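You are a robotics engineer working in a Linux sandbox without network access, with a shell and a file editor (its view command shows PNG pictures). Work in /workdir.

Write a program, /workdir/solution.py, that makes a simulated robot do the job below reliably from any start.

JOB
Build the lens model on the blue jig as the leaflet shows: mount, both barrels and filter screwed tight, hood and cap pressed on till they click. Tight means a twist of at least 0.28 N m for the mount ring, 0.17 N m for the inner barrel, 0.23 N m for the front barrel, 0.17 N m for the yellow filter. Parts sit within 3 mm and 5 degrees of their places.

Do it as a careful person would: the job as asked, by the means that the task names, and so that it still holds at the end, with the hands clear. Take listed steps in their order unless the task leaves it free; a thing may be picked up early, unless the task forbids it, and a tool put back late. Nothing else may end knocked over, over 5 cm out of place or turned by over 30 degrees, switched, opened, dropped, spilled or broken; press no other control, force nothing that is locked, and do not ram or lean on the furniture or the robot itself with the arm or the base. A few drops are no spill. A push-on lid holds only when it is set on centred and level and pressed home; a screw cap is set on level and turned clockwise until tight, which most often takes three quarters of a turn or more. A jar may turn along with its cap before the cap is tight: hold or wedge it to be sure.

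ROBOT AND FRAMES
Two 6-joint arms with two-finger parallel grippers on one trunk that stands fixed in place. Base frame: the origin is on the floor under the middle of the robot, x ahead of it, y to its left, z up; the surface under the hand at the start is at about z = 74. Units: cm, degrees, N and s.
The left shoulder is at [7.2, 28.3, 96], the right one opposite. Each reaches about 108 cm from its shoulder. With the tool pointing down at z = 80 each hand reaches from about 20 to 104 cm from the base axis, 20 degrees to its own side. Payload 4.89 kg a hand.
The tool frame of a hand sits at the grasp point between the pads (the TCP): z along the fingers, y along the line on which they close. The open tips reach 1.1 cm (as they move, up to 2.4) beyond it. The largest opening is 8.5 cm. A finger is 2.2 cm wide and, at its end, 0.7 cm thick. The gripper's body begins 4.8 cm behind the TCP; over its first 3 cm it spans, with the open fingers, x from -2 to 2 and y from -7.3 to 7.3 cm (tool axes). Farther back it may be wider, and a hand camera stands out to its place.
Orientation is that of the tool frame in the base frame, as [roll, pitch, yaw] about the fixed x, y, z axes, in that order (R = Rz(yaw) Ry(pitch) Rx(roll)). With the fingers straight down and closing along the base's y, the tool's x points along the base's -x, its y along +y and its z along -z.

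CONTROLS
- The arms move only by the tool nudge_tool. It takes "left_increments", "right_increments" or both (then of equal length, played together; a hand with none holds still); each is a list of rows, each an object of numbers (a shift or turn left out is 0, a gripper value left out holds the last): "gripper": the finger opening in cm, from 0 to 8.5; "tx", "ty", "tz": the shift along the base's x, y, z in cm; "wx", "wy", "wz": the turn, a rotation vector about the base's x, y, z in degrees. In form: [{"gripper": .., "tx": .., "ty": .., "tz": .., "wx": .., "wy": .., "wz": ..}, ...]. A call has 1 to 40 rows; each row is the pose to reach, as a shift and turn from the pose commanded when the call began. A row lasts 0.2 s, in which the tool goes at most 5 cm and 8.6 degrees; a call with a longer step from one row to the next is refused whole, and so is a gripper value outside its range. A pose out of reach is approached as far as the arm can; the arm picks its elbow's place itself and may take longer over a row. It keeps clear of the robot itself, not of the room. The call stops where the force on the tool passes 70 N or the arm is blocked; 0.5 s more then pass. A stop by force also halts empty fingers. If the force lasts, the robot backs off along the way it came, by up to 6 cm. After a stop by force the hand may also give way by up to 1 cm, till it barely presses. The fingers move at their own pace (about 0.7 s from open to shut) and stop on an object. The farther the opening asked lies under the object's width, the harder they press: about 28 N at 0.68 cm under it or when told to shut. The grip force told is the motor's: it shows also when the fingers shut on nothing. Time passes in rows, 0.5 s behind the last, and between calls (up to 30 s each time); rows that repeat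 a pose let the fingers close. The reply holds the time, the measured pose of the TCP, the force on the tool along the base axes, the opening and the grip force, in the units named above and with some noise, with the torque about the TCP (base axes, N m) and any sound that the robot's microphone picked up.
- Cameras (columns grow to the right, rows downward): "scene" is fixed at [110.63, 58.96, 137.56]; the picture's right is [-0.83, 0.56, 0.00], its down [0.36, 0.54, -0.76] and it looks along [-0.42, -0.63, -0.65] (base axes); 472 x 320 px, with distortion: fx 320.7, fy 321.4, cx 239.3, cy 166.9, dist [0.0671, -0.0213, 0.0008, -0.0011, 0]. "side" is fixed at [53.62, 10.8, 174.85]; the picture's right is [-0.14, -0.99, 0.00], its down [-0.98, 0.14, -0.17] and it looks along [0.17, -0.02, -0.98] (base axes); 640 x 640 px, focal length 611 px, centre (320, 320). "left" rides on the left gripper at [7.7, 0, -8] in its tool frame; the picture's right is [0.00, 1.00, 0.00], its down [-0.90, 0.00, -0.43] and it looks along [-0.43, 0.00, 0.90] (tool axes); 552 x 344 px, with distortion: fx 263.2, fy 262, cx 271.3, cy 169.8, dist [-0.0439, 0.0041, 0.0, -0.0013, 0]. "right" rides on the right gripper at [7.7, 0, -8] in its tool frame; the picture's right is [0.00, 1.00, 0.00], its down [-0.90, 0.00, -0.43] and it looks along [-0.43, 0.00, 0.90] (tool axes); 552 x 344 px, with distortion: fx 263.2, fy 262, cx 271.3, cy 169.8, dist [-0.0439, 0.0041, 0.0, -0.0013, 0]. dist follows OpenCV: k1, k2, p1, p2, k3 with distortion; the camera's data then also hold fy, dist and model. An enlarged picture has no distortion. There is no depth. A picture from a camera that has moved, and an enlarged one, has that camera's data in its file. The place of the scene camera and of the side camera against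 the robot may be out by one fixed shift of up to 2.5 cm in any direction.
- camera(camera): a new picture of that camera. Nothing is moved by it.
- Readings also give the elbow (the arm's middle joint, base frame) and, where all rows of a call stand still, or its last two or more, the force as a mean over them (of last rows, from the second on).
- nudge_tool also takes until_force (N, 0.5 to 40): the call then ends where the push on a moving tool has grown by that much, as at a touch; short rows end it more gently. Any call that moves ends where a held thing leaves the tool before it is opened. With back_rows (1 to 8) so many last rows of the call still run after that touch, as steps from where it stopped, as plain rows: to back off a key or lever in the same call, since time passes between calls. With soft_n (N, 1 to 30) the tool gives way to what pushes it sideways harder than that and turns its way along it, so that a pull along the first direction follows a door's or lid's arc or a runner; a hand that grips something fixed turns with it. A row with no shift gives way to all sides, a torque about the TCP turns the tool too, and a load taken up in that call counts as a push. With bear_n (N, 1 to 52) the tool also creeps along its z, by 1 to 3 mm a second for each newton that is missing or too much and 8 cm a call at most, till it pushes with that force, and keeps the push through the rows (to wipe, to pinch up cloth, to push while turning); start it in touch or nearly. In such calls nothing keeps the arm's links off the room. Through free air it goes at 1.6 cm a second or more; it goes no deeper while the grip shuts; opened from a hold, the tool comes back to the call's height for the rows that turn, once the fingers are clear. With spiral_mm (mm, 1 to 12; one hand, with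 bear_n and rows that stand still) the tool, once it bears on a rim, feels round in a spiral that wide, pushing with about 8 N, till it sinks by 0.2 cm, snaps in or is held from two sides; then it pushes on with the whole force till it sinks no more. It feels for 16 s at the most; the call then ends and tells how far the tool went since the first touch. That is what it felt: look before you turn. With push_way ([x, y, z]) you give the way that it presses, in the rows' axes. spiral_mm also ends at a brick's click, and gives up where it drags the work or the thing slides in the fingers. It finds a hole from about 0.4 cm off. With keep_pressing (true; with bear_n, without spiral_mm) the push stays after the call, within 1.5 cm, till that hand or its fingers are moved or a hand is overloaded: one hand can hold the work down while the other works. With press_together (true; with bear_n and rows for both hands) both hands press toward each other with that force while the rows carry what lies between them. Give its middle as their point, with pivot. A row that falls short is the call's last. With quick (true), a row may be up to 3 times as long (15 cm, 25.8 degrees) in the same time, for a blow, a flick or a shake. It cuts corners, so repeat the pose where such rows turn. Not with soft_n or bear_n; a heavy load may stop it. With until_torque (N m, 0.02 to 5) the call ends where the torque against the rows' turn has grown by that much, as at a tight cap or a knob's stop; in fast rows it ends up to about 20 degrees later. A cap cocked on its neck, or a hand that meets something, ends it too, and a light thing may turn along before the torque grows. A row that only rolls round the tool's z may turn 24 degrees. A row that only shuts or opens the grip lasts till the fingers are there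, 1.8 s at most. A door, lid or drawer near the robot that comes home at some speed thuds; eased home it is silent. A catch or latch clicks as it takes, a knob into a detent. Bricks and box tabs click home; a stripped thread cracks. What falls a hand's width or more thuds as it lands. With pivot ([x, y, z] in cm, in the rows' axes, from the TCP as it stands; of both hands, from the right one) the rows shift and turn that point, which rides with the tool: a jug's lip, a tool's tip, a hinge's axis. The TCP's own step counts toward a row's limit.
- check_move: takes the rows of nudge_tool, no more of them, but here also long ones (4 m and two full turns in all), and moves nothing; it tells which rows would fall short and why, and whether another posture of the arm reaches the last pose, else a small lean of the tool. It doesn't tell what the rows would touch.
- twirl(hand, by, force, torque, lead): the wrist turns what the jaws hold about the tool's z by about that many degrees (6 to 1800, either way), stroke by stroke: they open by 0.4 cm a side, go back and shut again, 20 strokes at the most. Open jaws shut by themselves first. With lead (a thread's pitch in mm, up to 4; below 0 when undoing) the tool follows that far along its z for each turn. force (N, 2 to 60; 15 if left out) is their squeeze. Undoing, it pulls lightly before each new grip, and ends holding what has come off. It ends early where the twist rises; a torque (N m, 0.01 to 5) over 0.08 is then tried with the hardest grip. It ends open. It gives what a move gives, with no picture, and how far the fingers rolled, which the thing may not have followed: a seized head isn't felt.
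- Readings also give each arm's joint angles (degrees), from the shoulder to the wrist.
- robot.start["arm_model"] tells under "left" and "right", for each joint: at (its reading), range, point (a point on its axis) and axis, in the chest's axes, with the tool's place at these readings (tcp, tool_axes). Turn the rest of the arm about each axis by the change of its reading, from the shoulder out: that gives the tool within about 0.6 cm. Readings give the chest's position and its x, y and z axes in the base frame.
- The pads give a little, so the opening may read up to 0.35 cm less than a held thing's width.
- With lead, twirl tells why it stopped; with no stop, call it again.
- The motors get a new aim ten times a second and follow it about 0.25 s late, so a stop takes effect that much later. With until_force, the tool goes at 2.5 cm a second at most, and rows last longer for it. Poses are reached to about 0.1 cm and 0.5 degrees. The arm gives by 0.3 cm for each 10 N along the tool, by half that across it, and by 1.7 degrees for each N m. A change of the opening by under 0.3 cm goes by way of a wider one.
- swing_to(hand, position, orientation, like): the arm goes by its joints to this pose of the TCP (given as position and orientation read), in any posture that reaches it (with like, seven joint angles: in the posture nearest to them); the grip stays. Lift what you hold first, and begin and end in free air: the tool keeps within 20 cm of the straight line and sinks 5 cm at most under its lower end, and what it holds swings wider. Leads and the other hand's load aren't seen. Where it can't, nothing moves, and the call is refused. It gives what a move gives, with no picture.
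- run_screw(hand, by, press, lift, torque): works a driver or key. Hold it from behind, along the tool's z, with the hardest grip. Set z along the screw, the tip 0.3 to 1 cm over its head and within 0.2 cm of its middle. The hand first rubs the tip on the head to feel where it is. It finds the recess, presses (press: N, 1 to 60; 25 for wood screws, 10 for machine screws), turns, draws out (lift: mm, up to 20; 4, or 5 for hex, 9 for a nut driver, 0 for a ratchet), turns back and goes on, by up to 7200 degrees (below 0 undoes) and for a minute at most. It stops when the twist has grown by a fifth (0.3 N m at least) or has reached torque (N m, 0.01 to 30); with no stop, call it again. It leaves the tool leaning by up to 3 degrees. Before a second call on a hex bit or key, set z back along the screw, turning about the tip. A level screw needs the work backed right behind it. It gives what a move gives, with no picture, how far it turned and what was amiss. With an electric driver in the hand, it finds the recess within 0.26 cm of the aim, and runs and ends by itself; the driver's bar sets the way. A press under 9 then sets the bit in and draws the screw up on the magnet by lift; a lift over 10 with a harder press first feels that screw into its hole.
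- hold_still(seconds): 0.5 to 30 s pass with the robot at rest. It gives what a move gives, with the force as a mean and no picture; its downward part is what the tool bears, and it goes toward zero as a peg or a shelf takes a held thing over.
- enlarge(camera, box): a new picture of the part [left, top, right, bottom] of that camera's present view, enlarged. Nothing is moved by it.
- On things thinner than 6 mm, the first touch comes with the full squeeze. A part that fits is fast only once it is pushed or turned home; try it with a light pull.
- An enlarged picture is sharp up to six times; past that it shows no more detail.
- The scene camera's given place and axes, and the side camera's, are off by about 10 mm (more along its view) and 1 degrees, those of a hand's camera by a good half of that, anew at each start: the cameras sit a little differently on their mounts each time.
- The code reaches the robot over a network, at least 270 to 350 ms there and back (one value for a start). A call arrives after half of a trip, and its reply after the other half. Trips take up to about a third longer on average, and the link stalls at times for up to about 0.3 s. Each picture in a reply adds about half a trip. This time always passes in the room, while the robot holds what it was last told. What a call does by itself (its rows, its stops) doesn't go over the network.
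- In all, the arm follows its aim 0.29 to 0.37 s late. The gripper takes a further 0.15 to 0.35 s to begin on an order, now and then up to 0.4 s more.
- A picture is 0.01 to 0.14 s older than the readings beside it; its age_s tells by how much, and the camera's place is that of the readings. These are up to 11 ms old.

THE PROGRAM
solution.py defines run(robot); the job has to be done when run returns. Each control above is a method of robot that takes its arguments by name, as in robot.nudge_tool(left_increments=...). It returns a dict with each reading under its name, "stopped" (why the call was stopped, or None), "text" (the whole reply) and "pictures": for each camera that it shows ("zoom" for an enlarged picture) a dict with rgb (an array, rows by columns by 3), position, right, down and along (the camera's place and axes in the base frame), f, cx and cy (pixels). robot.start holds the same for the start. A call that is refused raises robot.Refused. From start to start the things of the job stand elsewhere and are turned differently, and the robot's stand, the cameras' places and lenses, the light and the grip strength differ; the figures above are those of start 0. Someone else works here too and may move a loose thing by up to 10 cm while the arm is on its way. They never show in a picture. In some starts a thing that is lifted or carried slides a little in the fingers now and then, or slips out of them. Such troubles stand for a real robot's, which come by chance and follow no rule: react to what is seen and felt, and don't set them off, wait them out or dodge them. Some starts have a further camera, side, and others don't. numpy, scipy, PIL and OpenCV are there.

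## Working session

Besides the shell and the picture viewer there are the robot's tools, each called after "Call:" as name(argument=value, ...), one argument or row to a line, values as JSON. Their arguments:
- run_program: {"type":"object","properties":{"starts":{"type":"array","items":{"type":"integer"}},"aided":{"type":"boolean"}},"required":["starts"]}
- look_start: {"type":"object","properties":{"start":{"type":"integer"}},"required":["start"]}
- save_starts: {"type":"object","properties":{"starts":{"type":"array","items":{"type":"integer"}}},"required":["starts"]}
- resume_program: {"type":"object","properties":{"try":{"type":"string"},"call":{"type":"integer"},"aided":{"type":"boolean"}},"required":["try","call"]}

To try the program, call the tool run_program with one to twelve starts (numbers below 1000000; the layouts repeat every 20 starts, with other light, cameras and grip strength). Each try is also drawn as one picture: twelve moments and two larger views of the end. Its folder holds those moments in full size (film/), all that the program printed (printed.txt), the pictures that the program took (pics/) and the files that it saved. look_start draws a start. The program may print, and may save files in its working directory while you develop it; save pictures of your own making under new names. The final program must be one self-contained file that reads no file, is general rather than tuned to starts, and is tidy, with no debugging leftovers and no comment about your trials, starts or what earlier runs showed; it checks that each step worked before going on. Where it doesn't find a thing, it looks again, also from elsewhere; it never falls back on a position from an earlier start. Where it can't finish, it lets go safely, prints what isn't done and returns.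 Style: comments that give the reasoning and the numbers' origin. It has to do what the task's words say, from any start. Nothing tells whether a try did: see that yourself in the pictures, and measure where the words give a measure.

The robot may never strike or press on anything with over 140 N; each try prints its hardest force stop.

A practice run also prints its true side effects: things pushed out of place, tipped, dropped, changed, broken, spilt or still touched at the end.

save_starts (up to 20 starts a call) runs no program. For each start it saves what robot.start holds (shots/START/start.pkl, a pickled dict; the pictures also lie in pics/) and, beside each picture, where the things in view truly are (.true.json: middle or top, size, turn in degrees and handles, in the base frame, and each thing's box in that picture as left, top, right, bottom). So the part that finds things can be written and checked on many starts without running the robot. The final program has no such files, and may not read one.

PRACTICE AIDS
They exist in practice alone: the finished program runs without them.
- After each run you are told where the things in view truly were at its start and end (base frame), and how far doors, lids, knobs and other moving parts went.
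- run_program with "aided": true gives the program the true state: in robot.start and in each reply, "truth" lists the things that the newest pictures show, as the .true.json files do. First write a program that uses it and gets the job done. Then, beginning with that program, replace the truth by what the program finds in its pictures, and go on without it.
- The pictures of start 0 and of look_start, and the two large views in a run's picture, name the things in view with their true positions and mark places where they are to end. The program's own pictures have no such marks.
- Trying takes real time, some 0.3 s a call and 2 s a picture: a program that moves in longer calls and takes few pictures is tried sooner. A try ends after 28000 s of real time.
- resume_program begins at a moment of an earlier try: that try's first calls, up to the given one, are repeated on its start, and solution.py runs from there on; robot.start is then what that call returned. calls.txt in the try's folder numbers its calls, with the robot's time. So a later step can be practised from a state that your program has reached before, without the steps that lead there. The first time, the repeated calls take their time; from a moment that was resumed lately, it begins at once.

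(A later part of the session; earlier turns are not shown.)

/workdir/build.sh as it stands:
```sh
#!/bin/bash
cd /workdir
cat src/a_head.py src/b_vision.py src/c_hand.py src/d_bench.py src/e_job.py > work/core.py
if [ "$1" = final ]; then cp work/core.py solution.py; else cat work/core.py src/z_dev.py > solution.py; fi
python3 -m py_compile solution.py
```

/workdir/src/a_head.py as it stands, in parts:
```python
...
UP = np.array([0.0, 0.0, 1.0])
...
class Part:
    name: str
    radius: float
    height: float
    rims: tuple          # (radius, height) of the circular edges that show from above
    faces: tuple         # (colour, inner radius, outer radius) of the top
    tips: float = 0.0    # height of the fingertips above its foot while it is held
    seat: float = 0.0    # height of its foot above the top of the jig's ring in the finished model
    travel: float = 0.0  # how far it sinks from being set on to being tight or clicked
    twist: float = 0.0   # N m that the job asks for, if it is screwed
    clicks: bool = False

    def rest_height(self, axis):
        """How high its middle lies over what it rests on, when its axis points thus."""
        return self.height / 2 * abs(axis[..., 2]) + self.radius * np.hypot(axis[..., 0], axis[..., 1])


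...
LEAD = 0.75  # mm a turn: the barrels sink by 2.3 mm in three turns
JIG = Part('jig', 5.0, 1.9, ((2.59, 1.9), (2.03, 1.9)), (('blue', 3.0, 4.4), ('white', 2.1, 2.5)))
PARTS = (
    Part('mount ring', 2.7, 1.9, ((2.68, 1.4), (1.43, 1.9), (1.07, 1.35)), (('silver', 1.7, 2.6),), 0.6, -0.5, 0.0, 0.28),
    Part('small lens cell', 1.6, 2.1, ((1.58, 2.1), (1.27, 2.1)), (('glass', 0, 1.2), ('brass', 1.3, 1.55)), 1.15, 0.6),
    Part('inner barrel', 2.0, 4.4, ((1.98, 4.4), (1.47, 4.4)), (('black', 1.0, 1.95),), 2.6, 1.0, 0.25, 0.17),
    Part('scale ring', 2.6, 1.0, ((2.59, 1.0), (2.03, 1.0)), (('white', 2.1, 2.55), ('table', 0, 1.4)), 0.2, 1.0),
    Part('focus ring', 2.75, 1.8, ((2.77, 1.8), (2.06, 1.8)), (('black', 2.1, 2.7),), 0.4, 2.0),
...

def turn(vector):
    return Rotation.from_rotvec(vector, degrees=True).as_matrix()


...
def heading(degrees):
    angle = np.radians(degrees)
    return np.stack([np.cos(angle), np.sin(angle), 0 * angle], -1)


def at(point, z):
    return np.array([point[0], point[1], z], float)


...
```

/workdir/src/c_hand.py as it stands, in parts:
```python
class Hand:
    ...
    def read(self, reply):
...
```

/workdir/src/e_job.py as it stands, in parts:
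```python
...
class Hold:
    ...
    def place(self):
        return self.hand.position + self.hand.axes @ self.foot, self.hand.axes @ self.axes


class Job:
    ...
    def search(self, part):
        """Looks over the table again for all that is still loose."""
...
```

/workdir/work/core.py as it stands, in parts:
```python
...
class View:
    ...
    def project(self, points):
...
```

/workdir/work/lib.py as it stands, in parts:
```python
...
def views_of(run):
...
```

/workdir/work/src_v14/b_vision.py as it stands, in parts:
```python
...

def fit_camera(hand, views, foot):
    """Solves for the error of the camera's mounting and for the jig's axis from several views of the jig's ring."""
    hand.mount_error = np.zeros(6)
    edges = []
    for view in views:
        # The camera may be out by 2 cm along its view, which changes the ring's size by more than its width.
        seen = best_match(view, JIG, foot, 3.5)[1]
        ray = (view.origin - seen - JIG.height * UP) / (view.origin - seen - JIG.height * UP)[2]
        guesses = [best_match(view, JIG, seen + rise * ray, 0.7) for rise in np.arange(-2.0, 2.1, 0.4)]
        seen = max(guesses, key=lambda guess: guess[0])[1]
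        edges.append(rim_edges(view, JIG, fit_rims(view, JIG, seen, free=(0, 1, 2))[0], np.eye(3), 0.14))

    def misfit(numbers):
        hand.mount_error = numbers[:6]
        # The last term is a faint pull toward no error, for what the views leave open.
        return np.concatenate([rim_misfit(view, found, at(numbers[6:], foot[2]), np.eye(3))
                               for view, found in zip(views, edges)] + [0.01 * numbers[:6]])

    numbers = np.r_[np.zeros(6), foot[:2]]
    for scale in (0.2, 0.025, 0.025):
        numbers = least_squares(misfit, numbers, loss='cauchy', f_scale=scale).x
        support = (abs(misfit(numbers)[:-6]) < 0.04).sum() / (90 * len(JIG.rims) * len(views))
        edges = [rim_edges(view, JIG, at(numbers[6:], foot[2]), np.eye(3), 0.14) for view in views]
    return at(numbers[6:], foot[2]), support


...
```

```bash
cd /workdir; grep -vE "settled|picture" runs/015_start15/log.txt | sed -n '/===== mount/,/===== small/p' | cut -c1-230; echo; grep -vE "settled|picture" runs/015_start16/log.txt | sed -n '/===== lens hood/,/===== hood cap/p' | cut -c1-230 | tail -16; head -8 runs/015_start16/printed.txt
```

```text
[  93.6    78] ===== mount ring
[ 147.3    97]    play left {'until_force': 6.0} grip None pose [ 61.44   5.08  76.58  28.27 -28.16  44.87] off [0.09 0.03 0.09] F [0.3, 0.7, 0.2] w 6.85 0.1  
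[ 151.2   100]    play left {} grip 0 pose [ 61.41   4.99  76.53  28.39 -28.6   45.03] off [ 0.04 -0.03  0.04] F [0.3, -0.3, 0.4] w 5.25 37.8  
[ 160.2   107]    play left {'until_force': 4.0} grip None pose [ 62.11   8.11  78.73 -54.7   24.91  65.46] off [-0.12  0.03 -0.06] F [-0.4, -0.1, -1.1] w 5.25 37.9  
[ 163.8   109]    play left {'until_force': 3.0} grip None pose [ 62.3    8.11  77.21 -54.79  24.95  65.46] off [0.07 0.03 0.72] F [-0.1, -0.2, 0.2] w 5.25 37.5 stopped in row 14 (left hand): the force on the tool changed by as mu
[ 167.8   111] set down
[ 195.9   124]    play left {'until_force': 6.0} grip None pose [ 61.02   5.53  77.71  27.37 -12.76  65.35] off [-0.03 -0.02 -0.03] F [-0.1, 0.2, -0.8] w 6.84 0.1  
[ 198.3   125]    play left {} grip 0 pose [ 61.02   5.54  77.7   27.37 -12.76  65.35] off [-0.01 -0.   -0.03] F [0.1, -0.5, 1.1] w 5.28 37.5  
[ 207.2   132]    play left {'until_force': 4.0} grip None pose [ 60.1    2.97  77.07 -59.81   4.83  85.44] off [ 0.02 -0.03 -0.  ] F [1.1, -0.3, -1.5] w 5.28 37.2  
[ 210.1   134]    play left {'until_force': 3.0} grip None pose [ 60.17   3.02  75.98 -59.81   4.81  85.4 ] off [0.09 0.02 1.21] F [0.4, 0.2, 0.7] w 5.28 37.5 stopped in row 10 (left hand): the force on the tool changed by as much
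[ 214.4   136] set down
[ 234.9   146] Traceback (most recent call last):
  File "solution.py", line 1093, in _exp
    if t['tilt'] > 170: break
       ~^^^^^^^^
TypeError: 'NoneType' object is not subscriptable

[ 234.9   146] ===== small lens cell

[1260.4   690]    play left {} grip 0 pose [ 84.62  29.79  76.39  38.71  10.45 104.87] off [ 0.02  0.09 -0.02] F [0.4, 0.3, -0.5] w 5.7 37.3  
[1269.4   696]    play left {'until_force': 4.0} grip None pose [ 83.69  30.06  79.05 -57.94 -15.58 105.23] off [-0.03  0.01  0.03] F [0.2, 1.3, -1.0] w 5.7 37.6  
[1272.8   698]    play left {'until_force': 3.0} grip None pose [ 83.79  30.09  77.58 -57.94 -15.58 105.23] off [0.07 0.04 0.86] F [-0.1, -0.7, -0.3] w 5.7 37.4 stopped in row 12 (left hand): the force on the tool changed by as mu
[1276.7   699] set down
[1304.8   712]    play left {'until_force': 6.0} grip None pose [ 84.98  28.09  77.76  29.01   8.04 105.33] off [ 0.03  0.04 -0.13] F [-0.4, -0.2, 0.3] w 7.07 0.1  
[1308.6   714]    play left {} grip 0 pose [ 84.9   28.05  77.84  28.72   7.96 105.33] off [-0.02 -0.   -0.  ] F [-0.4, -0.3, 0.1] w 5.64 37.2  
[1317.8   720]    play left {'until_force': 4.0} grip None pose [ 83.72  28.42  77.52 -58.   -15.76 105.2 ] off [-0.03  0.02  0.04] F [0.0, 0.7, -0.4] w 5.64 36.7  
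[1321.3   722]    play left {'until_force': 3.0} grip None pose [ 83.85  28.34  76.04 -58.   -15.76 105.2 ] off [ 0.1  -0.06  0.86] F [-0.3, 0.5, 0.8] w 5.64 37.4 stopped in row 13 (left hand): the force on the tool changed by as 
[1325.3   724] set down
[1345.6   734] Traceback (most recent call last):
  File "solution.py", line 1093, in _exp
    if t['tilt'] > 170: break
       ~^^^^^^^^
TypeError: 'NoneType' object is not subscriptable

[1345.6   734] ===== hood cap
mount ring upright 4 spot [64.74 16.94] ([64.8, 16.9, 74.9], 0) call 52
mount ring turn0 4 spot [65.97 15.53] ([65.7, 11.2, 74.9], 0) call 71
mount ring turn1 4 spot [65.97 14.09] ([66.0, 13.6, 76.7], 90) call 90
mount ring turn2 4 spot [66.01 14.01] ([66.0, 14.0, 75.0], 180) call 109
small lens cell upright 4 spot [ 66.36 -28.06] ([66.4, -28.1, 75.1], 0) call 118
small lens cell turn0 4 spot [ 61.45 -20.47] ([61.2, -20.7, 75.6], 90) call 137
small lens cell turn1 4 spot [ 58.52 -14.47] ([58.5, -14.5, 75.0], 180) call 155
inner barrel upright 4 spot [80.94 -6.64] ([81.0, -6.6, 76.2], 0) call 164
```

View /workdir/runs/015_start15/film.png

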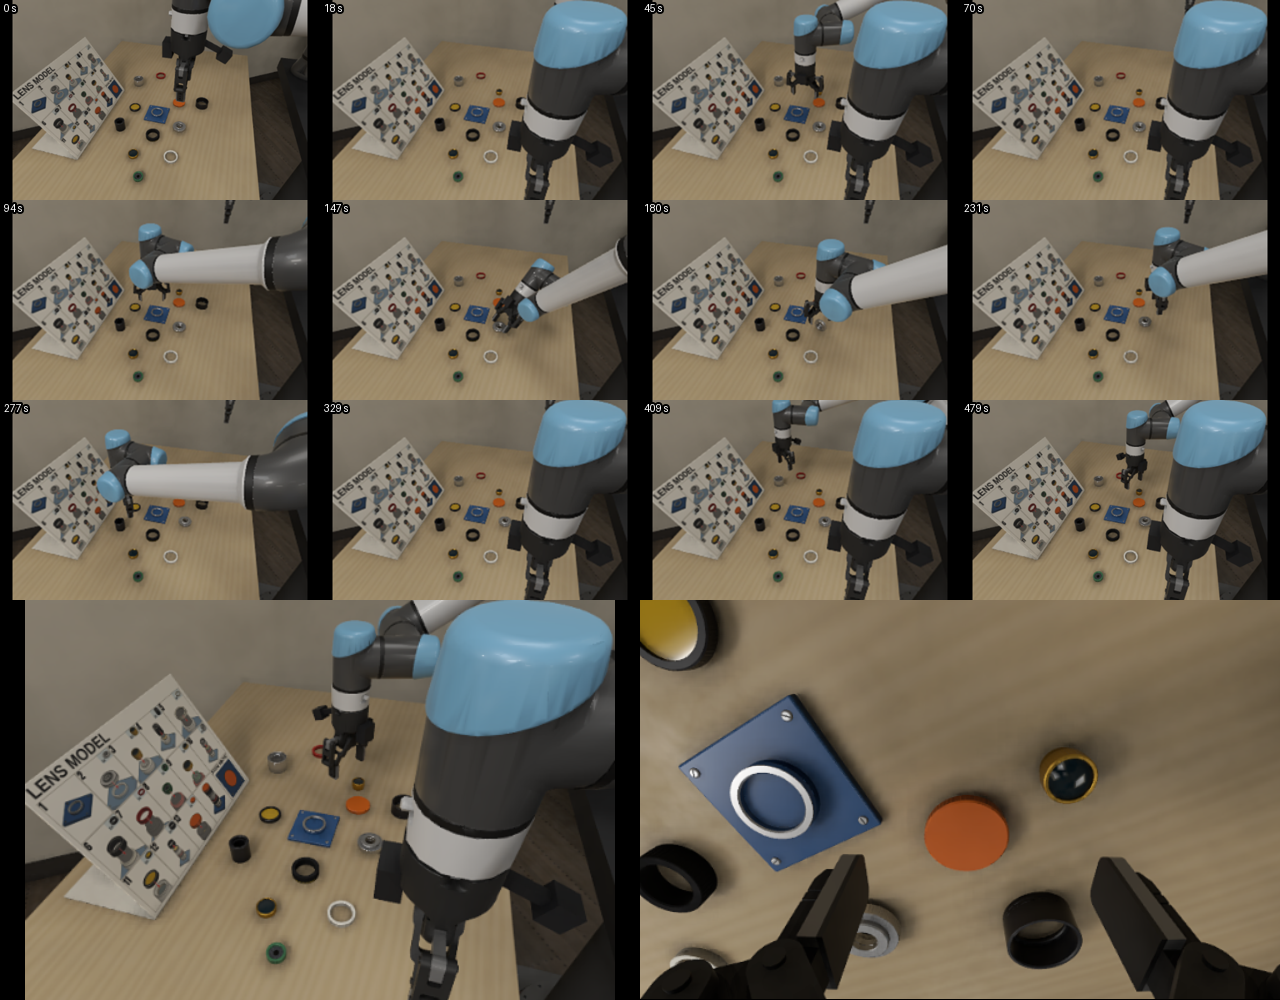

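```bash
cd /workdir; cat > work/t1.py <<'E'
exec(open('/workdir/work/lib.py').read())
V=[v for v in views_of('015_start16') if v.part]
G=[V[i:i+4] for i in range(0,len(V),4)]
TN={'focus ring':'ribbed focus ring'}
ims=[]
for k,g in enumerate(G):
    t=g[0].d['truth'].get(TN.get(g[0].part.name,g[0].part.name))
    print(k,g[0].part.name,t and t['tilt'],end=' | ')
def crop(v): 
    im=v.picture['rgb']; return cv2.resize(im[:, 104:448],(300,300),interpolation=cv2.INTER_AREA)
names=[p.name for p in PARTS]
up=[crop([g for g in G if g[0].part.name==n][0][1]) for n in names]
dn=[crop([g for g in G if g[0].part.name==n][-1][1]) for n in names]
rows=[np.hstack(up[:6]),np.hstack(dn[:6]),np.hstack(up[6:]),np.hstack(dn[6:])]
cv2.imwrite('work/m.png',np.vstack(rows)[...,::-1])
E
python3 work/t1.py
```

```text
0 mount ring 0 | 1 mount ring 0 | 2 mount ring 90 | 3 mount ring 180 | 4 small lens cell 0 | 5 small lens cell 90 | 6 small lens cell 180 | 7 inner barrel 0 | 8 inner barrel 90 | 9 inner barrel 180 | 10 scale ring 0 | 11 scale ring 180 | 12 focus ring 0 | 13 focus ring 90 | 14 focus ring 180 | 15 aperture ring 0 | 16 aperture ring 180 | 17 iris unit 0 | 18 iris unit 0 | 19 iris unit 0 | 20 iris unit 0 | 21 large lens cell 0 | 22 large lens cell 90 | 23 large lens cell 180 | 24 front barrel 0 | 25 front barrel 90 | 26 front barrel 180 | 27 yellow filter 0 | 28 yellow filter 180 | 29 lens hood 0 | 30 lens hood 90 | 31 lens hood None | 32 hood cap None | 
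```

View /workdir/work/m.png

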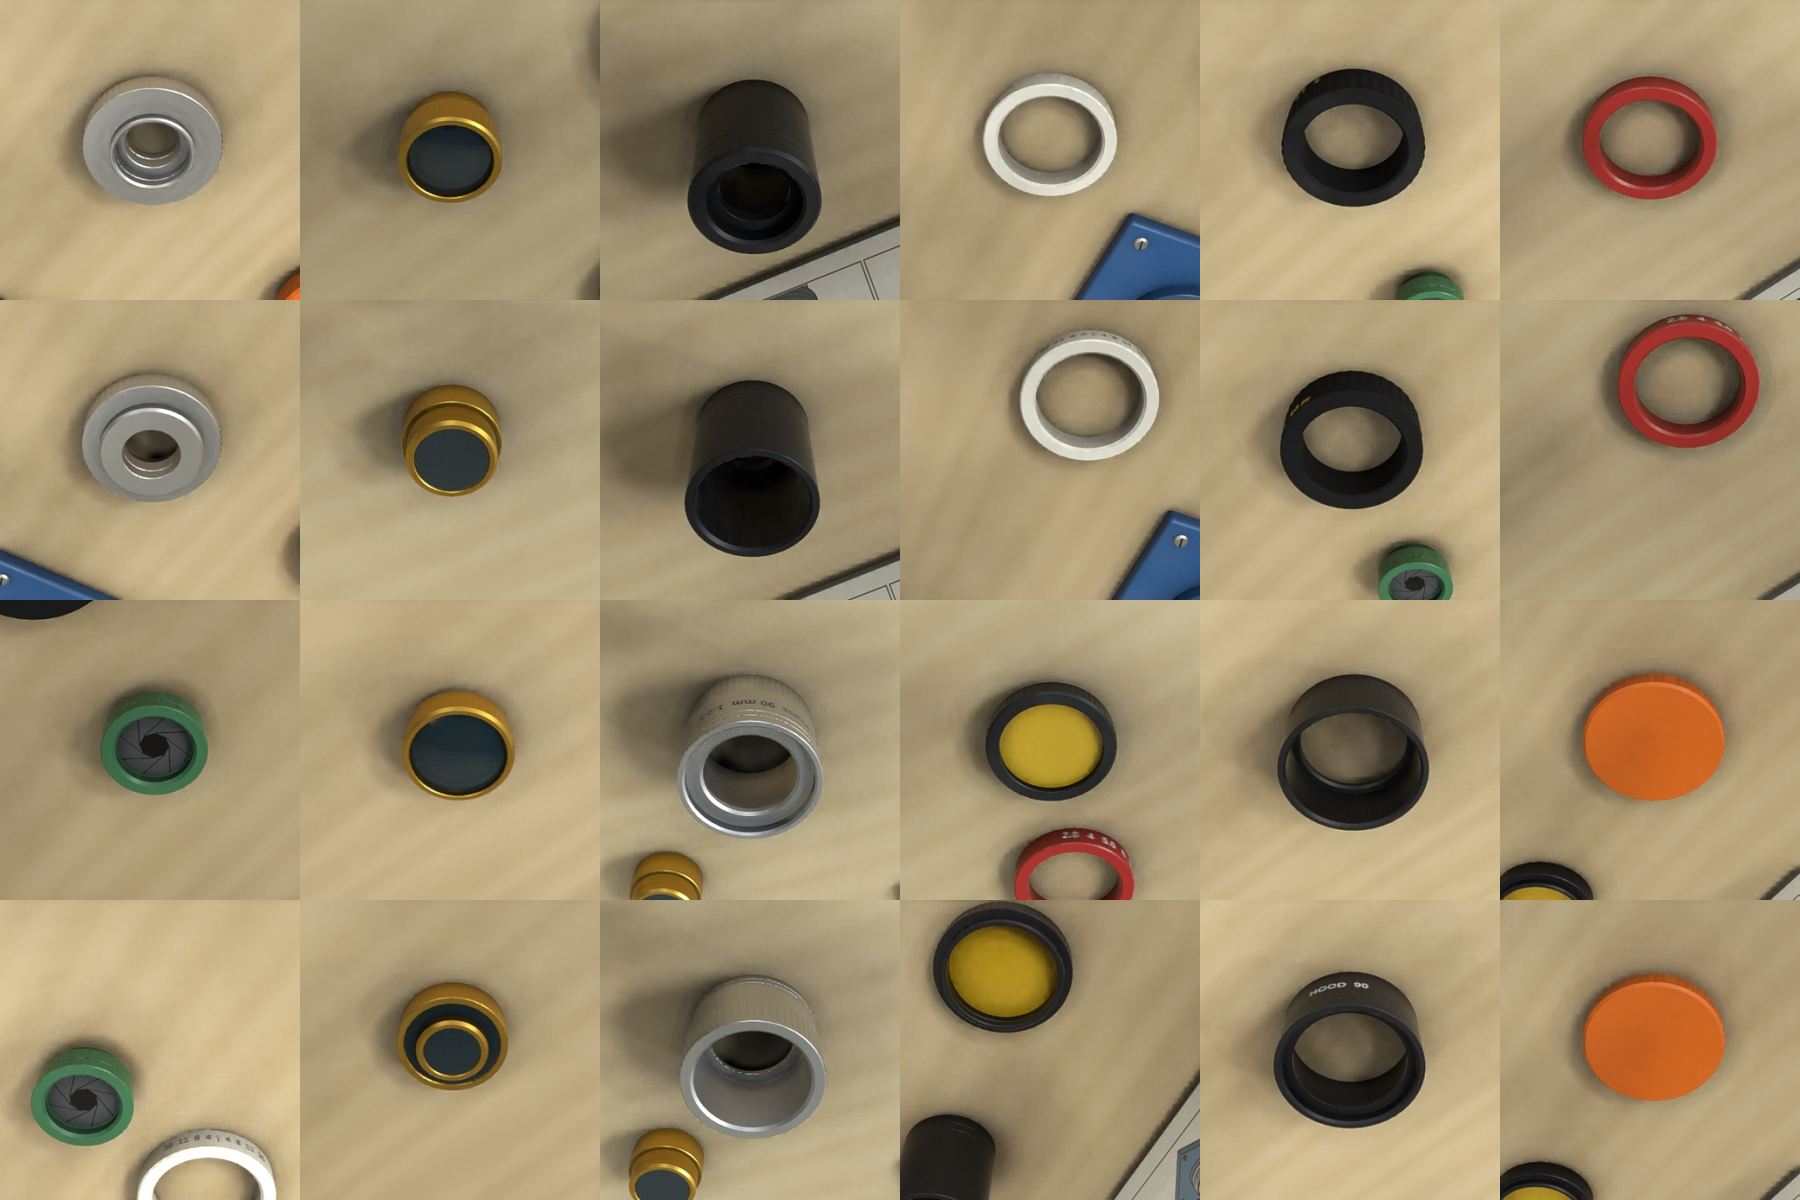

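```bash
cd /workdir; cat > work/t5.py <<'E'
import re,glob,sys
for run in sorted(glob.glob(sys.argv[1])):
    L=open(run+'/log.txt').read().split('\n'); part=None; pend=None
    for l in L:
        if '=====' in l: part=l.split('=====')[1].strip()
        m=re.search(r'pose \[(.*?)\].*left the tool',l)
        if m: pend=(part,[round(float(x),1) for x in m.group(1).split()[:3]])
        m=re.search(r"'true', \[(.*?)\], \[(.*?)\], (\d+)",l)
        if m and pend: print(run[5:],pend,'->',m.group(1),'tilt',m.group(3)); pend=None
E
python3 work/t5.py 'runs/01[34]_start*'
cat > work/t6.py <<'E'
exec(open('/workdir/work/lib.py').read())
import matplotlib; matplotlib.use('Agg'); import matplotlib.pyplot as plt
from scipy.optimize import minimize
TN={'focus ring':'ribbed focus ring'}
def field(v,s=1.2):
    im=cv2.GaussianBlur(np.log(v.picture['rgb'].astype(np.float32)+8),(0,0),s)
    gx,gy=(cv2.Sobel(im,-1,*o,scale=1/8) for o in((1,0),(0,1)))
    sc=1/((gx**2+gy**2).sum(-1)+0.02**2)
    return np.dstack([(gx**2-gy**2).sum(-1)*sc,(2*gx*gy).sum(-1)*sc])
def rz(g,F,c,rs,zs):
    a=np.arange(0,360,6.); out=0
    for v,f in zip(g,F):
        P=c+rs[:,None,None,None]*heading(a)+zs[None,:,None,None]*UP
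        u=v.project(P); t=v.project(P+0.02*heading(a+90))-u; ang=2*np.arctan2(t[...,1],t[...,0])
        s=cv2.remap(f,u.reshape(-1,len(a),2).astype(np.float32),None,cv2.INTER_LINEAR).reshape(u.shape)
        out=out-(s[...,0]*np.cos(ang)+s[...,1]*np.sin(ang)).mean(-1)
    return out/len(g)
def groups(run):
    V=[v for v in views_of(run) if v.part]
    return [V[i:i+4] for i in range(0,len(V),4)]
if __name__=='__main__':
  G=groups(sys.argv[1]); ks=[int(k) for k in sys.argv[2:]]
  for k in ks:
    g=G[k]; p=g[0].part; t=g[0].d['truth'].get(TN.get(p.name,p.name)); F=[field(v) for v in g]
    c=at(t['centre'] if t else g[0].d['args'][0],74.0)
    rs=np.arange(0.5,p.radius+.1,0.04); zs=np.arange(0,p.height+.2,0.08)
    r=minimize(lambda x:-np.sort(rz(g,F,c+[*x,0],rs,zs).ravel())[-12:].mean(),[0,0],method='Nelder-Mead',options=dict(initial_simplex=[[0,0],[.15,0],[0,.15]],maxfev=40))
    c=c+[*r.x,0]; rs=np.arange(0.3,p.radius+.1,0.015); zs=np.arange(0,p.height+.2,0.03)
    M=rz(g,F,c,rs,zs); pk=np.argwhere((M==maximum_filter(M,(7,9)))&(M>0.38))
    print(k,p.name,t and t['tilt'],c[:2],' '.join(f'({rs[i]:.2f},{zs[j]:.2f}):{M[i,j]:.2f}' for i,j in sorted(pk,key=lambda q:-M[tuple(q)])[:8]))
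E
python3 work/t6.py 015_start16 0 3 4 6 7 9 10 12 15 17 21 23 24 26 27 28 29 31 32
```

```text
013_start1 ('hood cap', [83.3, 12.5, 91.3]) -> 86.2, 10.7, 74.7 tilt 0
013_start4 ('aperture ring', [79.5, -10.0, 81.7]) -> 79.9, -11.0, 74.5 tilt 0
013_start6 ('iris unit', [90.3, 32.5, 85.8]) -> 91.3, 28.3, 74.8 tilt 0
014_start12 ('large lens cell', [75.5, 2.6, 86.7]) -> 75.6, 0.6, 74.8 tilt 180
014_start12 ('large lens cell', [73.2, 4.5, 83.0]) -> 72.7, 1.4, 74.8 tilt 180
014_start19 ('scale ring', [72.3, -4.4, 82.0]) -> 67.8, -12.2, 74.5 tilt 0
014_start19 ('scale ring', [67.9, -12.2, 82.1]) -> 67.7, -13.0, 74.5 tilt 0
014_start19 ('iris unit', [79.0, 12.0, 84.2]) -> 77.1, 16.1, 74.8 tilt 0
014_start23 ('focus ring', [67.7, 20.5, 82.0]) -> 58.5, 28.1, 74.9 tilt 0
014_start23 ('iris unit', [74.9, 34.0, 82.5]) -> 75.0, 31.6, 74.8 tilt 0
014_start23 ('iris unit', [76.8, 19.7, 82.8]) -> 78.4, 21.2, 74.8 tilt 0
014_start24 ('mount ring', [83.3, 9.9, 80.0]) -> 89.3, 14.6, 75.4 tilt 15
014_start24 ('mount ring', [82.9, 10.0, 80.1]) -> 76.6, 10.2, 75.4 tilt 14
014_start25 ('front barrel', [95.4, 0.2, 83.4]) -> 96.0, -0.9, 75.7 tilt 0Traceback (most recent call last):
  File "/workdir/work/t6.py", line 2, in <module>
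    import matplotlib; matplotlib.use('Agg'); import matplotlib.pyplot as plt
    ^^^^^^^^^^^^^^^^^
ModuleNotFoundError: No module named 'matplotlib'
```

```bash
cd /workdir; sed -i '/matplotlib/d' work/t6.py; python3 work/t6.py 015_start16 0 3 4 6 7 9 10 12 15 17 21 23 24 26 27 28 29 31 32
cat > work/t1.py <<'E'
__name__='x'
exec(open('/workdir/work/t6.py').read())
G=groups('015_start16')
def crop(v): 
    im=v.picture['rgb']; return cv2.resize(im[:, 104:448],(230,230),interpolation=cv2.INTER_AREA)
ks=[2,5,8,13,22,25,30]
cv2.imwrite('work/m.png',np.vstack([np.hstack([crop(G[k][i]) for k in ks]) for i in range(4)])[...,::-1])
E
python3 work/t1.py
```

```text
0 mount ring 0 [64.73 16.97] (1.53,1.68):0.96 (1.47,1.86):0.95 (2.69,1.50):0.95 (1.10,1.02):0.94 (1.67,1.47):0.89 (1.50,1.32):0.86 (0.99,0.63):0.84 (1.43,1.14):0.78
3 mount ring 180 [65.99 14.02] (1.11,1.92):0.99 (2.69,1.41):0.96 (1.86,1.95):0.87 (2.07,1.65):0.80 (0.98,1.59):0.75 (2.27,2.04):0.64 (0.86,1.38):0.63 (2.73,0.75):0.62
4 small lens cell 0 [ 66.39 -28.04] (1.34,2.10):0.99 (1.56,2.10):0.93 (1.65,1.17):0.75 (1.46,0.24):0.44 (0.45,0.66):0.39
6 small lens cell 180 [ 58.53 -14.43] (1.14,2.07):0.98 (1.40,2.04):0.92 (1.59,1.38):0.85 (1.53,1.59):0.80 (1.64,0.30):0.54 (1.65,0.63):0.54
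7 inner barrel 0 [81.07 -6.55] (2.00,4.35):0.94 (1.10,3.81):0.94 (1.46,4.35):0.93 (1.91,4.47):0.90 (1.29,4.05):0.80 (1.01,3.60):0.70 (1.76,3.93):0.64 (1.64,4.02):0.64
9 inner barrel 180 [79.5  -6.96] (1.97,4.47):0.96 (1.70,4.35):0.94 (1.79,4.47):0.90 (2.03,0.18):0.53 (1.97,0.00):0.53 (2.09,0.42):0.52 (2.09,0.75):0.48 (1.29,3.33):0.44
10 scale ring 0 [58.39  7.21] (2.04,0.96):0.99 (2.58,1.02):0.98 (1.76,0.30):0.79 (2.16,0.00):0.74 (2.58,0.12):0.73 (2.36,0.39):0.71 (2.27,0.24):0.70 (2.70,0.00):0.69
12 focus ring 0 [44.6 25.4] (2.72,1.83):0.94 (2.04,1.80):0.93 (1.62,0.84):0.73 (2.00,0.27):0.72 (2.85,0.60):0.67 (2.45,1.20):0.63 (1.41,1.14):0.46
15 aperture ring 0 [ 77.27 -27.22] (2.63,1.02):0.97 (2.04,0.93):0.96 (1.88,0.48):0.87 (2.66,0.06):0.78 (2.12,0.00):0.73 (1.64,0.69):0.70 (2.40,0.39):0.70 (1.37,0.21):0.63
17 iris unit 0 [53.46 20.5 ] (1.28,1.53):0.96 (1.68,1.62):0.95 (1.19,1.35):0.90 (0.44,1.26):0.87 (1.47,1.14):0.72 (1.40,1.02):0.71 (1.68,0.66):0.70 (1.77,0.45):0.66
21 large lens cell 0 [70.03 30.33] (1.64,1.62):0.99 (1.77,1.71):0.95 (1.88,1.56):0.93 (1.79,1.35):0.90 (1.94,0.78):0.84 (0.68,0.00):0.41
23 large lens cell 180 [70.49 27.49] (0.95,1.62):0.99 (1.19,1.56):0.99 (1.64,1.20):0.98 (1.86,1.20):0.96 (1.07,1.77):0.95 (1.08,1.38):0.94 (1.77,0.96):0.88 (1.97,0.45):0.85
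24 front barrel 0 [52.74 -7.93] (1.65,2.94):0.97 (1.73,3.18):0.93 (2.36,3.24):0.92 (2.27,3.39):0.91 (2.46,3.54):0.91 (2.22,3.15):0.88 (2.03,3.69):0.74 (1.89,2.49):0.74
26 front barrel 180 [54.05 -8.36] (2.06,3.42):0.97 (2.49,3.51):0.90 (2.28,3.09):0.71 (2.48,0.66):0.60 (2.54,0.48):0.58 (1.46,1.59):0.56 (2.43,0.18):0.55 (1.65,1.92):0.55
27 yellow filter 0 [ 69.22 -20.05] (2.00,1.20):0.98 (1.92,1.02):0.98 (2.49,1.20):0.94 (2.48,0.24):0.81 (2.60,0.93):0.75 (2.13,0.45):0.74
28 yellow filter 180 [78.21  2.39] (2.00,1.20):0.98 (2.48,0.90):0.96 (1.91,0.72):0.94 (1.97,0.87):0.93 (2.60,0.45):0.88 (2.60,0.63):0.86 (2.46,0.03):0.85 (2.15,1.38):0.84
29 lens hood 0 [84.41 30.48] (2.82,2.88):0.96 (2.67,2.97):0.93 (2.58,2.76):0.93 (2.69,2.52):0.91 (2.87,0.06):0.78 (2.07,1.26):0.73 (2.27,1.68):0.71 (2.73,0.24):0.67
31 lens hood None [84.08 27.4 ] (2.82,2.82):0.97 (2.21,2.28):0.94 (2.60,2.73):0.92 (2.67,2.52):0.91 (2.70,2.97):0.89 (2.28,2.55):0.88 (2.60,2.97):0.87 (2.54,2.28):0.86
32 hood cap None [77.35 13.81] (2.84,1.26):0.96 (2.73,1.44):0.93 (2.94,0.96):0.87
```

View /workdir/work/m.png

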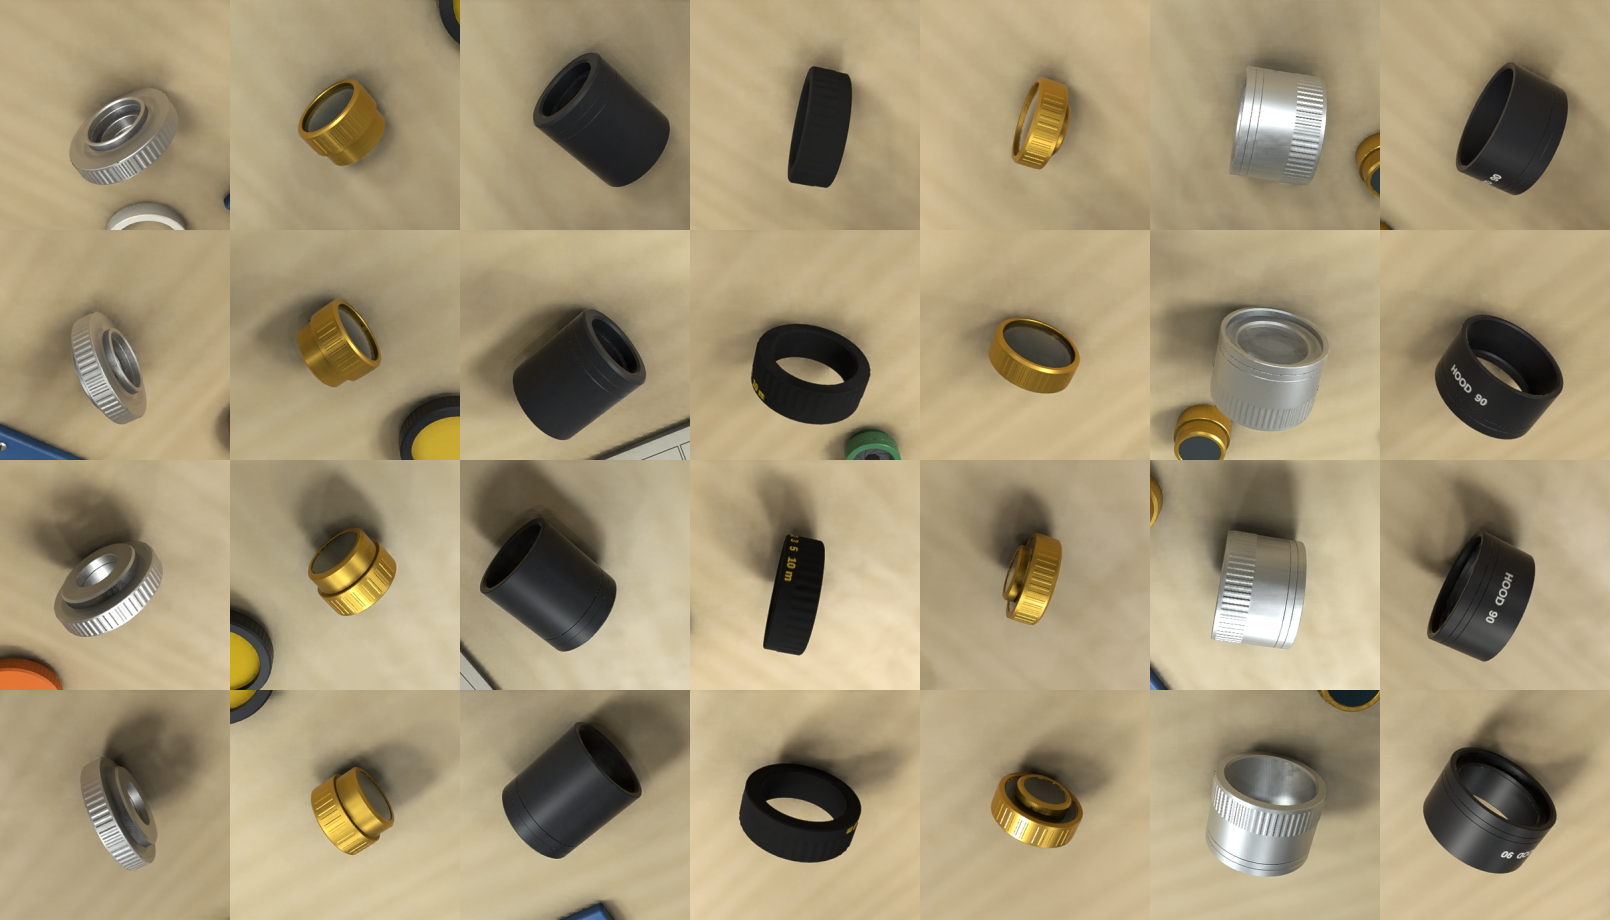

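```bash
cd /workdir; python3 - <<'E'
def sub(path, old, new, count=1):
    s=open(path).read(); assert s.count(old)>=1, (path, old); open(path,'w').write(s.replace(old,new,count))
s=open('src/a_head.py').read()
a=s.index('JIG = Part('); b=s.index('def turn(vector)')
s=s[:a]+'''JIG = Part('jig', 5.0, 1.9, ((2.59, 1.9), (2.03, 1.9)), (), (('blue', 3.0, 4.4), ('white', 2.1, 2.5)))
PARTS = (
    Part('mount ring', 2.7, 1.9, ((2.68, 1.4), (1.43, 1.9), (1.07, 1.35)), ((2.69, 0.5), (1.9, 0), (1.11, 0)),
         (('silver', 1.7, 2.6),), tips=0.6, seat=-0.5, twist=0.28),
    Part('small lens cell', 1.6, 2.1, ((1.58, 2.1), (1.27, 2.1)), ((1.59, 0.75), (1.4, 0.05), (1.14, 0.03)),
         (('glass', 0, 1.2), ('brass', 1.3, 1.55)), tips=1.15, seat=0.6),
    Part('inner barrel', 2.0, 4.4, ((1.98, 4.4), (1.47, 4.4)), ((1.98, 0), (1.72, 0)),
         (('black', 1.0, 1.95),), tips=2.6, seat=1.0, travel=0.25, twist=0.17),
    Part('scale ring', 2.6, 1.0, ((2.59, 1.0), (2.03, 1.0)), ((2.59, 0), (2.03, 0)),
         (('white', 2.1, 2.55), ('table', 0, 1.4)), tips=0.2, seat=1.0),
    Part('focus ring', 2.75, 1.8, ((2.77, 1.8), (2.06, 1.8)), ((2.77, 0), (2.06, 0)),
         (('black', 2.1, 2.7),), tips=0.4, seat=2.0),
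    Part('aperture ring', 2.65, 1.0, ((2.63, 1.0), (2.03, 1.0)), ((2.63, 0), (2.03, 0)),
         (('red', 2.1, 2.6),), tips=0.2, seat=3.8),
    Part('iris unit', 1.7, 1.6, ((1.7, 1.6), (1.17, 1.6)), ((1.7, 0.6), (1.42, 0)),
         (('green', 1.2, 1.65),), tips=0.75, seat=4.8),
    Part('large lens cell', 1.9, 1.6, ((1.88, 1.6), (1.6, 1.6)), ((1.88, 0.4), (1.19, 0.03), (0.95, 0)),
         (('glass', 0, 1.5), ('brass', 1.63, 1.85)), tips=0.65, seat=6.0),
    Part('front barrel', 2.5, 3.5, ((2.48, 3.5), (2.26, 3.5), (1.64, 3.1)), ((2.49, 0), (2.06, 0.05)),
         (('silver', 1.75, 2.45),), tips=1.8, seat=4.8, travel=0.25, twist=0.23),
    Part('yellow filter', 2.5, 1.2, ((2.49, 1.2), (1.91, 1.15)), ((2.49, 0.3), (2.0, 0), (1.91, 0.48)),
         (('yellow', 0, 1.8), ('black', 2.0, 2.45)), tips=0.5, seat=8.0, travel=0.2, twist=0.17),
    Part('lens hood', 2.85, 2.8, ((2.84, 2.8), (2.56, 2.8)), ((2.83, 0), (2.6, 0.05), (2.22, 0.5)),
         (('black', 2.55, 2.8),), tips=1.2, seat=8.7, travel=0.2, clicks=True),
    Part('hood cap', 2.85, 1.3, ((2.83, 1.3),), ((2.83, 0.4), (2.5, 0)),
         (('orange', 0, 2.7),), tips=0.6, seat=11.1, travel=0.15, clicks=True),
)


'''+s[b:]
s=s.replace('''    rims: tuple          # (radius, height) of the circular edges that show from above
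''','''    rims: tuple          # (radius, height) of the circular edges that show from above, the outer one first
    under: tuple         # the same for those that show from below
''')
s=s.replace('''def at(point, z):''','''def unit(vectors):
    return vectors / np.linalg.norm(vectors, axis=-1, keepdims=True)


def at(point, z):''')
open('src/a_head.py','w').write(s)
sub('src/b_vision.py','def fit_camera(','''def edge_field(view, blur):
    """The picture's thin edges as vectors of doubled angle, spread over blur pixels so that an edge reads 1."""
    image = cv2.GaussianBlur(np.log(view.picture['rgb'].astype(np.float32) + 8), (0, 0), 1.2)
    across, down = (cv2.Sobel(image, -1, *order, scale=1 / 8) for order in ((1, 0), (0, 1)))
    thin = cv2.Canny(np.int16(1000 * across), np.int16(1000 * down), 12, 25, L2gradient=True) > 0
    field = unit(np.dstack([(across ** 2 - down ** 2).sum(-1), (2 * across * down).sum(-1)]) + 1e-9)
    return cv2.GaussianBlur(field * thin[..., None], (0, 0), blur) * blur * np.sqrt(2 * np.pi)


def outline_score(views, fields, part, middles, axes):
    """For many poses at once, the share of the part's visible rims and flanks that has edges along it."""
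    middles, axes = middles[:, None], axes[:, None]
    cos, sin = heading(np.arange(9, 360, 18)).T[:2, :, None]
    found = count = 0.0
    for view, field in zip(views, fields):
        across = unit(np.cross(axes, view.origin - middles))
        near = np.cross(across, axes)
        lines = []
        for side, rims in ((1, part.rims), (-1, part.under)):
            for radius, height in rims:
                centres = middles + (height - part.height / 2) * axes
                facing = side * ((view.origin - centres) * axes).sum(-1) > 0
                shows = facing | ((radius == rims[0][0]) & (cos[:, 0] > 0))
                lines.append((centres + radius * (cos * near + sin * across), cos * across - sin * near, shows))
        flank = np.linspace(part.under[0][1], part.rims[0][1], 5)[1:-1, None] - part.height / 2
        lines += [(middles + flank * axes + side * part.radius * across, axes, np.ones((1, 3))) for side in (-1, 1)]
        for points, directions, shows in lines:
            pixels = view.project(points)
            x, y = np.moveaxis(unit(view.project(points + 0.02 * directions) - pixels), -1, 0)
            edges = cv2.remap(field, pixels.astype(np.float32), None, cv2.INTER_LINEAR)
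            found += (shows * np.clip(edges[..., 0] * (y * y - x * x) - edges[..., 1] * 2 * x * y, 0, 1)).sum(1)
            count += shows.sum(1)
    return found / count


def find_pose(views, part, spot, rise):
    """The score, middle and axis of a part that lies in any way within 3 cm of a spot and up to rise above it.

    Random poses are thinned out and scattered afresh ever more finely, while the edges are blurred ever less.
    """
    rng = np.random.default_rng(0)
    count = 24000
    tilts = np.radians(rng.choice([0, 90, 180], count, p=[0.1, 0.8, 0.1]) + rng.choice([0, 25], count) * rng.normal(size=count))
    axes = np.sin(tilts)[:, None] * heading(rng.uniform(0, 360, count)) + np.cos(tilts)[:, None] * UP
    middles = spot + rng.uniform(-3, 3, (count, 3)) * [1, 1, 0]
    middles[:, 2] += part.rest_height(axes) + np.maximum(rng.uniform(-rise, rise, count), 0)
    scale = views[0].focal[0] / np.linalg.norm(views[0].origin - spot)
    for blur, keep in ((0.3, 150), (0.22, 80), (0.15, 40), (0.1, 20), (0.07, 10), (0.05, 5), (0.04, 5), (0.04, 5)):
        # A plain ring looks the same either way up; the 0.01 takes it for upright then.
        scores = outline_score(views, [edge_field(view, blur * scale) for view in views], part, middles, axes) + 0.01 * axes[:, 2]
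        best = np.argsort(-scores)[:keep]
        result = scores[best[0]], middles[best[0]], axes[best[0]]
        parents = rng.choice(best, 3000)
        spread = blur * rng.uniform(0, 1, (3000, 1))
        # One in three is tried end for end, with the widest section kept in place.
        flips = rng.choice([1, 1, -1], (3000, 1))
        body = part.rims[0][1] + part.under[0][1] - part.height
        middles = middles[parents] + (flips < 0) * body * axes[parents] + spread * rng.normal(size=(3000, 3))
        axes = flips * unit(axes[parents] + spread / part.radius * rng.normal(size=(3000, 3)))
    return result


def fit_camera(''')
E
./build.sh; cat > work/t7.py <<'E'
__name__='x'
exec(open('/workdir/work/t6.py').read())
G=groups(sys.argv[1]); rng=np.random.default_rng(1)
for k,g in enumerate(G):
    if len(sys.argv)>2 and str(k) not in sys.argv[2:]: continue
    p=g[0].part; t=g[0].d['truth'].get(TN.get(p.name,p.name))
    spot=at(t['centre'] if t else g[0].d['args'][0],74.0)+rng.uniform(-1.8,1.8,3)*[1,1,0]
    t0=time.time(); s,m,a=find_pose(g,p,spot,2.0); dt=time.time()-t0
    # best flipped score
    sc=g[0].focal[0]/np.linalg.norm(g[0].origin-spot); F=[edge_field(v,.04*sc) for v in g]
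    m2,a2=m+(p.rims[0][1]+p.under[0][1]-p.height)*a,-a
    for b in (.15,.08,.05,.03):
        M=m2+b*rng.uniform(0,1,(1500,1))*rng.normal(size=(1500,3)); A=unit(a2+b/p.radius*rng.uniform(0,1,(1500,1))*rng.normal(size=(1500,3)))
        S=outline_score(g,F,p,M,A); m2,a2=M[S.argmax()],A[S.argmax()]
    print(k,p.name,t and t['tilt'],f'tilt {np.degrees(np.arccos(a[2])):.0f} way {np.degrees(np.arctan2(a[1],a[0])):.0f} score {s:.2f} flipped {S.max():.2f}', (m-t['centre']) if t else m, f'{dt:.1f}s')
E
python3 work/t7.py 015_start16
```

```text
0 mount ring 0 tilt 1 way 89 score 0.64 flipped 0.53 [-0.08  0.08  0.1 ] 6.2s
1 mount ring 0 tilt 1 way 75 score 0.62 flipped 0.48 [-0.05 -0.    0.13] 6.5s
2 mount ring 90 tilt 90 way 61 score 0.59 flipped 0.43 [-0.08  0.04  0.08] 7.5s
3 mount ring 180 tilt 180 way -92 score 0.85 flipped 0.49 [-0.02  0.01 -0.01] 8.2s
4 small lens cell 0 tilt 0 way -92 score 0.81 flipped 0.48 [ 0.    0.04 -0.12] 6.9s
5 small lens cell 90 tilt 90 way 90 score 0.58 flipped 0.34 [0.03 0.09 0.1 ] 6.6s
6 small lens cell 180 tilt 180 way -80 score 0.81 flipped 0.66 [0.03 0.05 0.07] 7.0s
7 inner barrel 0 tilt 0 way -4 score 0.79 flipped 0.55 [ 0.06  0.03 -0.06] 5.7s
8 inner barrel 90 tilt 90 way 105 score 0.73 flipped 0.65 [0.07 0.   0.04] 6.2s
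9 inner barrel 180 tilt 180 way -80 score 0.74 flipped 0.59 [0.   0.03 0.05] 6.0s
10 scale ring 0 tilt 0 way 62 score 0.81 flipped 0.80 [-0.02  0.09 -0.02] 5.8s
11 scale ring 180 tilt 0 way 110 score 0.82 flipped 0.81 [-0.05  0.03 -0.02] 6.9s
12 focus ring 0 tilt 1 way -38 score 0.62 flipped 0.62 [ 0.02  0.09 -0.04] 5.7s
13 focus ring 90 tilt 90 way -64 score 0.53 flipped 0.53 [-0.07  0.03 -0.03] 6.1s
14 focus ring 180 tilt 1 way -157 score 0.63 flipped 0.62 [-0.04  0.01 -0.03] 6.6s
15 aperture ring 0 tilt 1 way 115 score 0.82 flipped 0.81 [ 0.07  0.07 -0.01] 6.0s
16 aperture ring 180 tilt 1 way 101 score 0.81 flipped 0.80 [ 0.02 -0.   -0.05] 6.7s
17 iris unit 0 tilt 2 way 31 score 0.71 flipped 0.59 [-0.07  0.07  0.03] 6.5s
18 iris unit 0 tilt 0 way 86 score 0.74 flipped 0.61 [0.01 0.05 0.04] 5.7s
19 iris unit 0 tilt 3 way -139 score 0.70 flipped 0.58 [-0.04  0.07  0.03] 5.6s
20 iris unit 0 tilt 1 way -142 score 0.73 flipped 0.60 [-0.05  0.01  0.04] 6.0s
21 large lens cell 0 tilt 1 way 164 score 0.88 flipped 0.45 [-0.05  0.01 -0.  ] 7.3s
22 large lens cell 90 tilt 90 way 115 score 0.65 flipped 0.49 [-0.02  0.04  0.05] 6.5s
23 large lens cell 180 tilt 1 way 154 score 0.84 flipped 0.84 [-0.01  0.08 -0.37] 7.1s
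24 front barrel 0 tilt 1 way -172 score 0.75 flipped 0.55 [ 0.05  0.09 -0.01] 6.6s
25 front barrel 90 tilt 90 way 145 score 0.63 flipped 0.53 [ 0.04 -0.02  0.08] 7.1s
26 front barrel 180 tilt 180 way -84 score 0.77 flipped 0.40 [ 0.05  0.02 -0.05] 6.5s
27 yellow filter 0 tilt 1 way 71 score 0.76 flipped 0.61 [ 0.02  0.04 -0.05] 7.2s
28 yellow filter 180 tilt 179 way -55 score 0.70 flipped 0.68 [ 0.01 -0.01  0.01] 6.4s
29 lens hood 0 tilt 0 way 153 score 0.75 flipped 0.60 [ 0.01  0.07 -0.  ] 6.1s
30 lens hood 90 tilt 90 way 105 score 0.64 flipped 0.60 [-0.06  0.07  0.02] 6.4s
31 lens hood None tilt 0 way 67 score 0.74 flipped 0.74 [84.09 27.41 75.37] 6.6s
32 hood cap None tilt 0 way 160 score 0.77 flipped 0.57 [77.36 13.78 74.61] 5.0s
```

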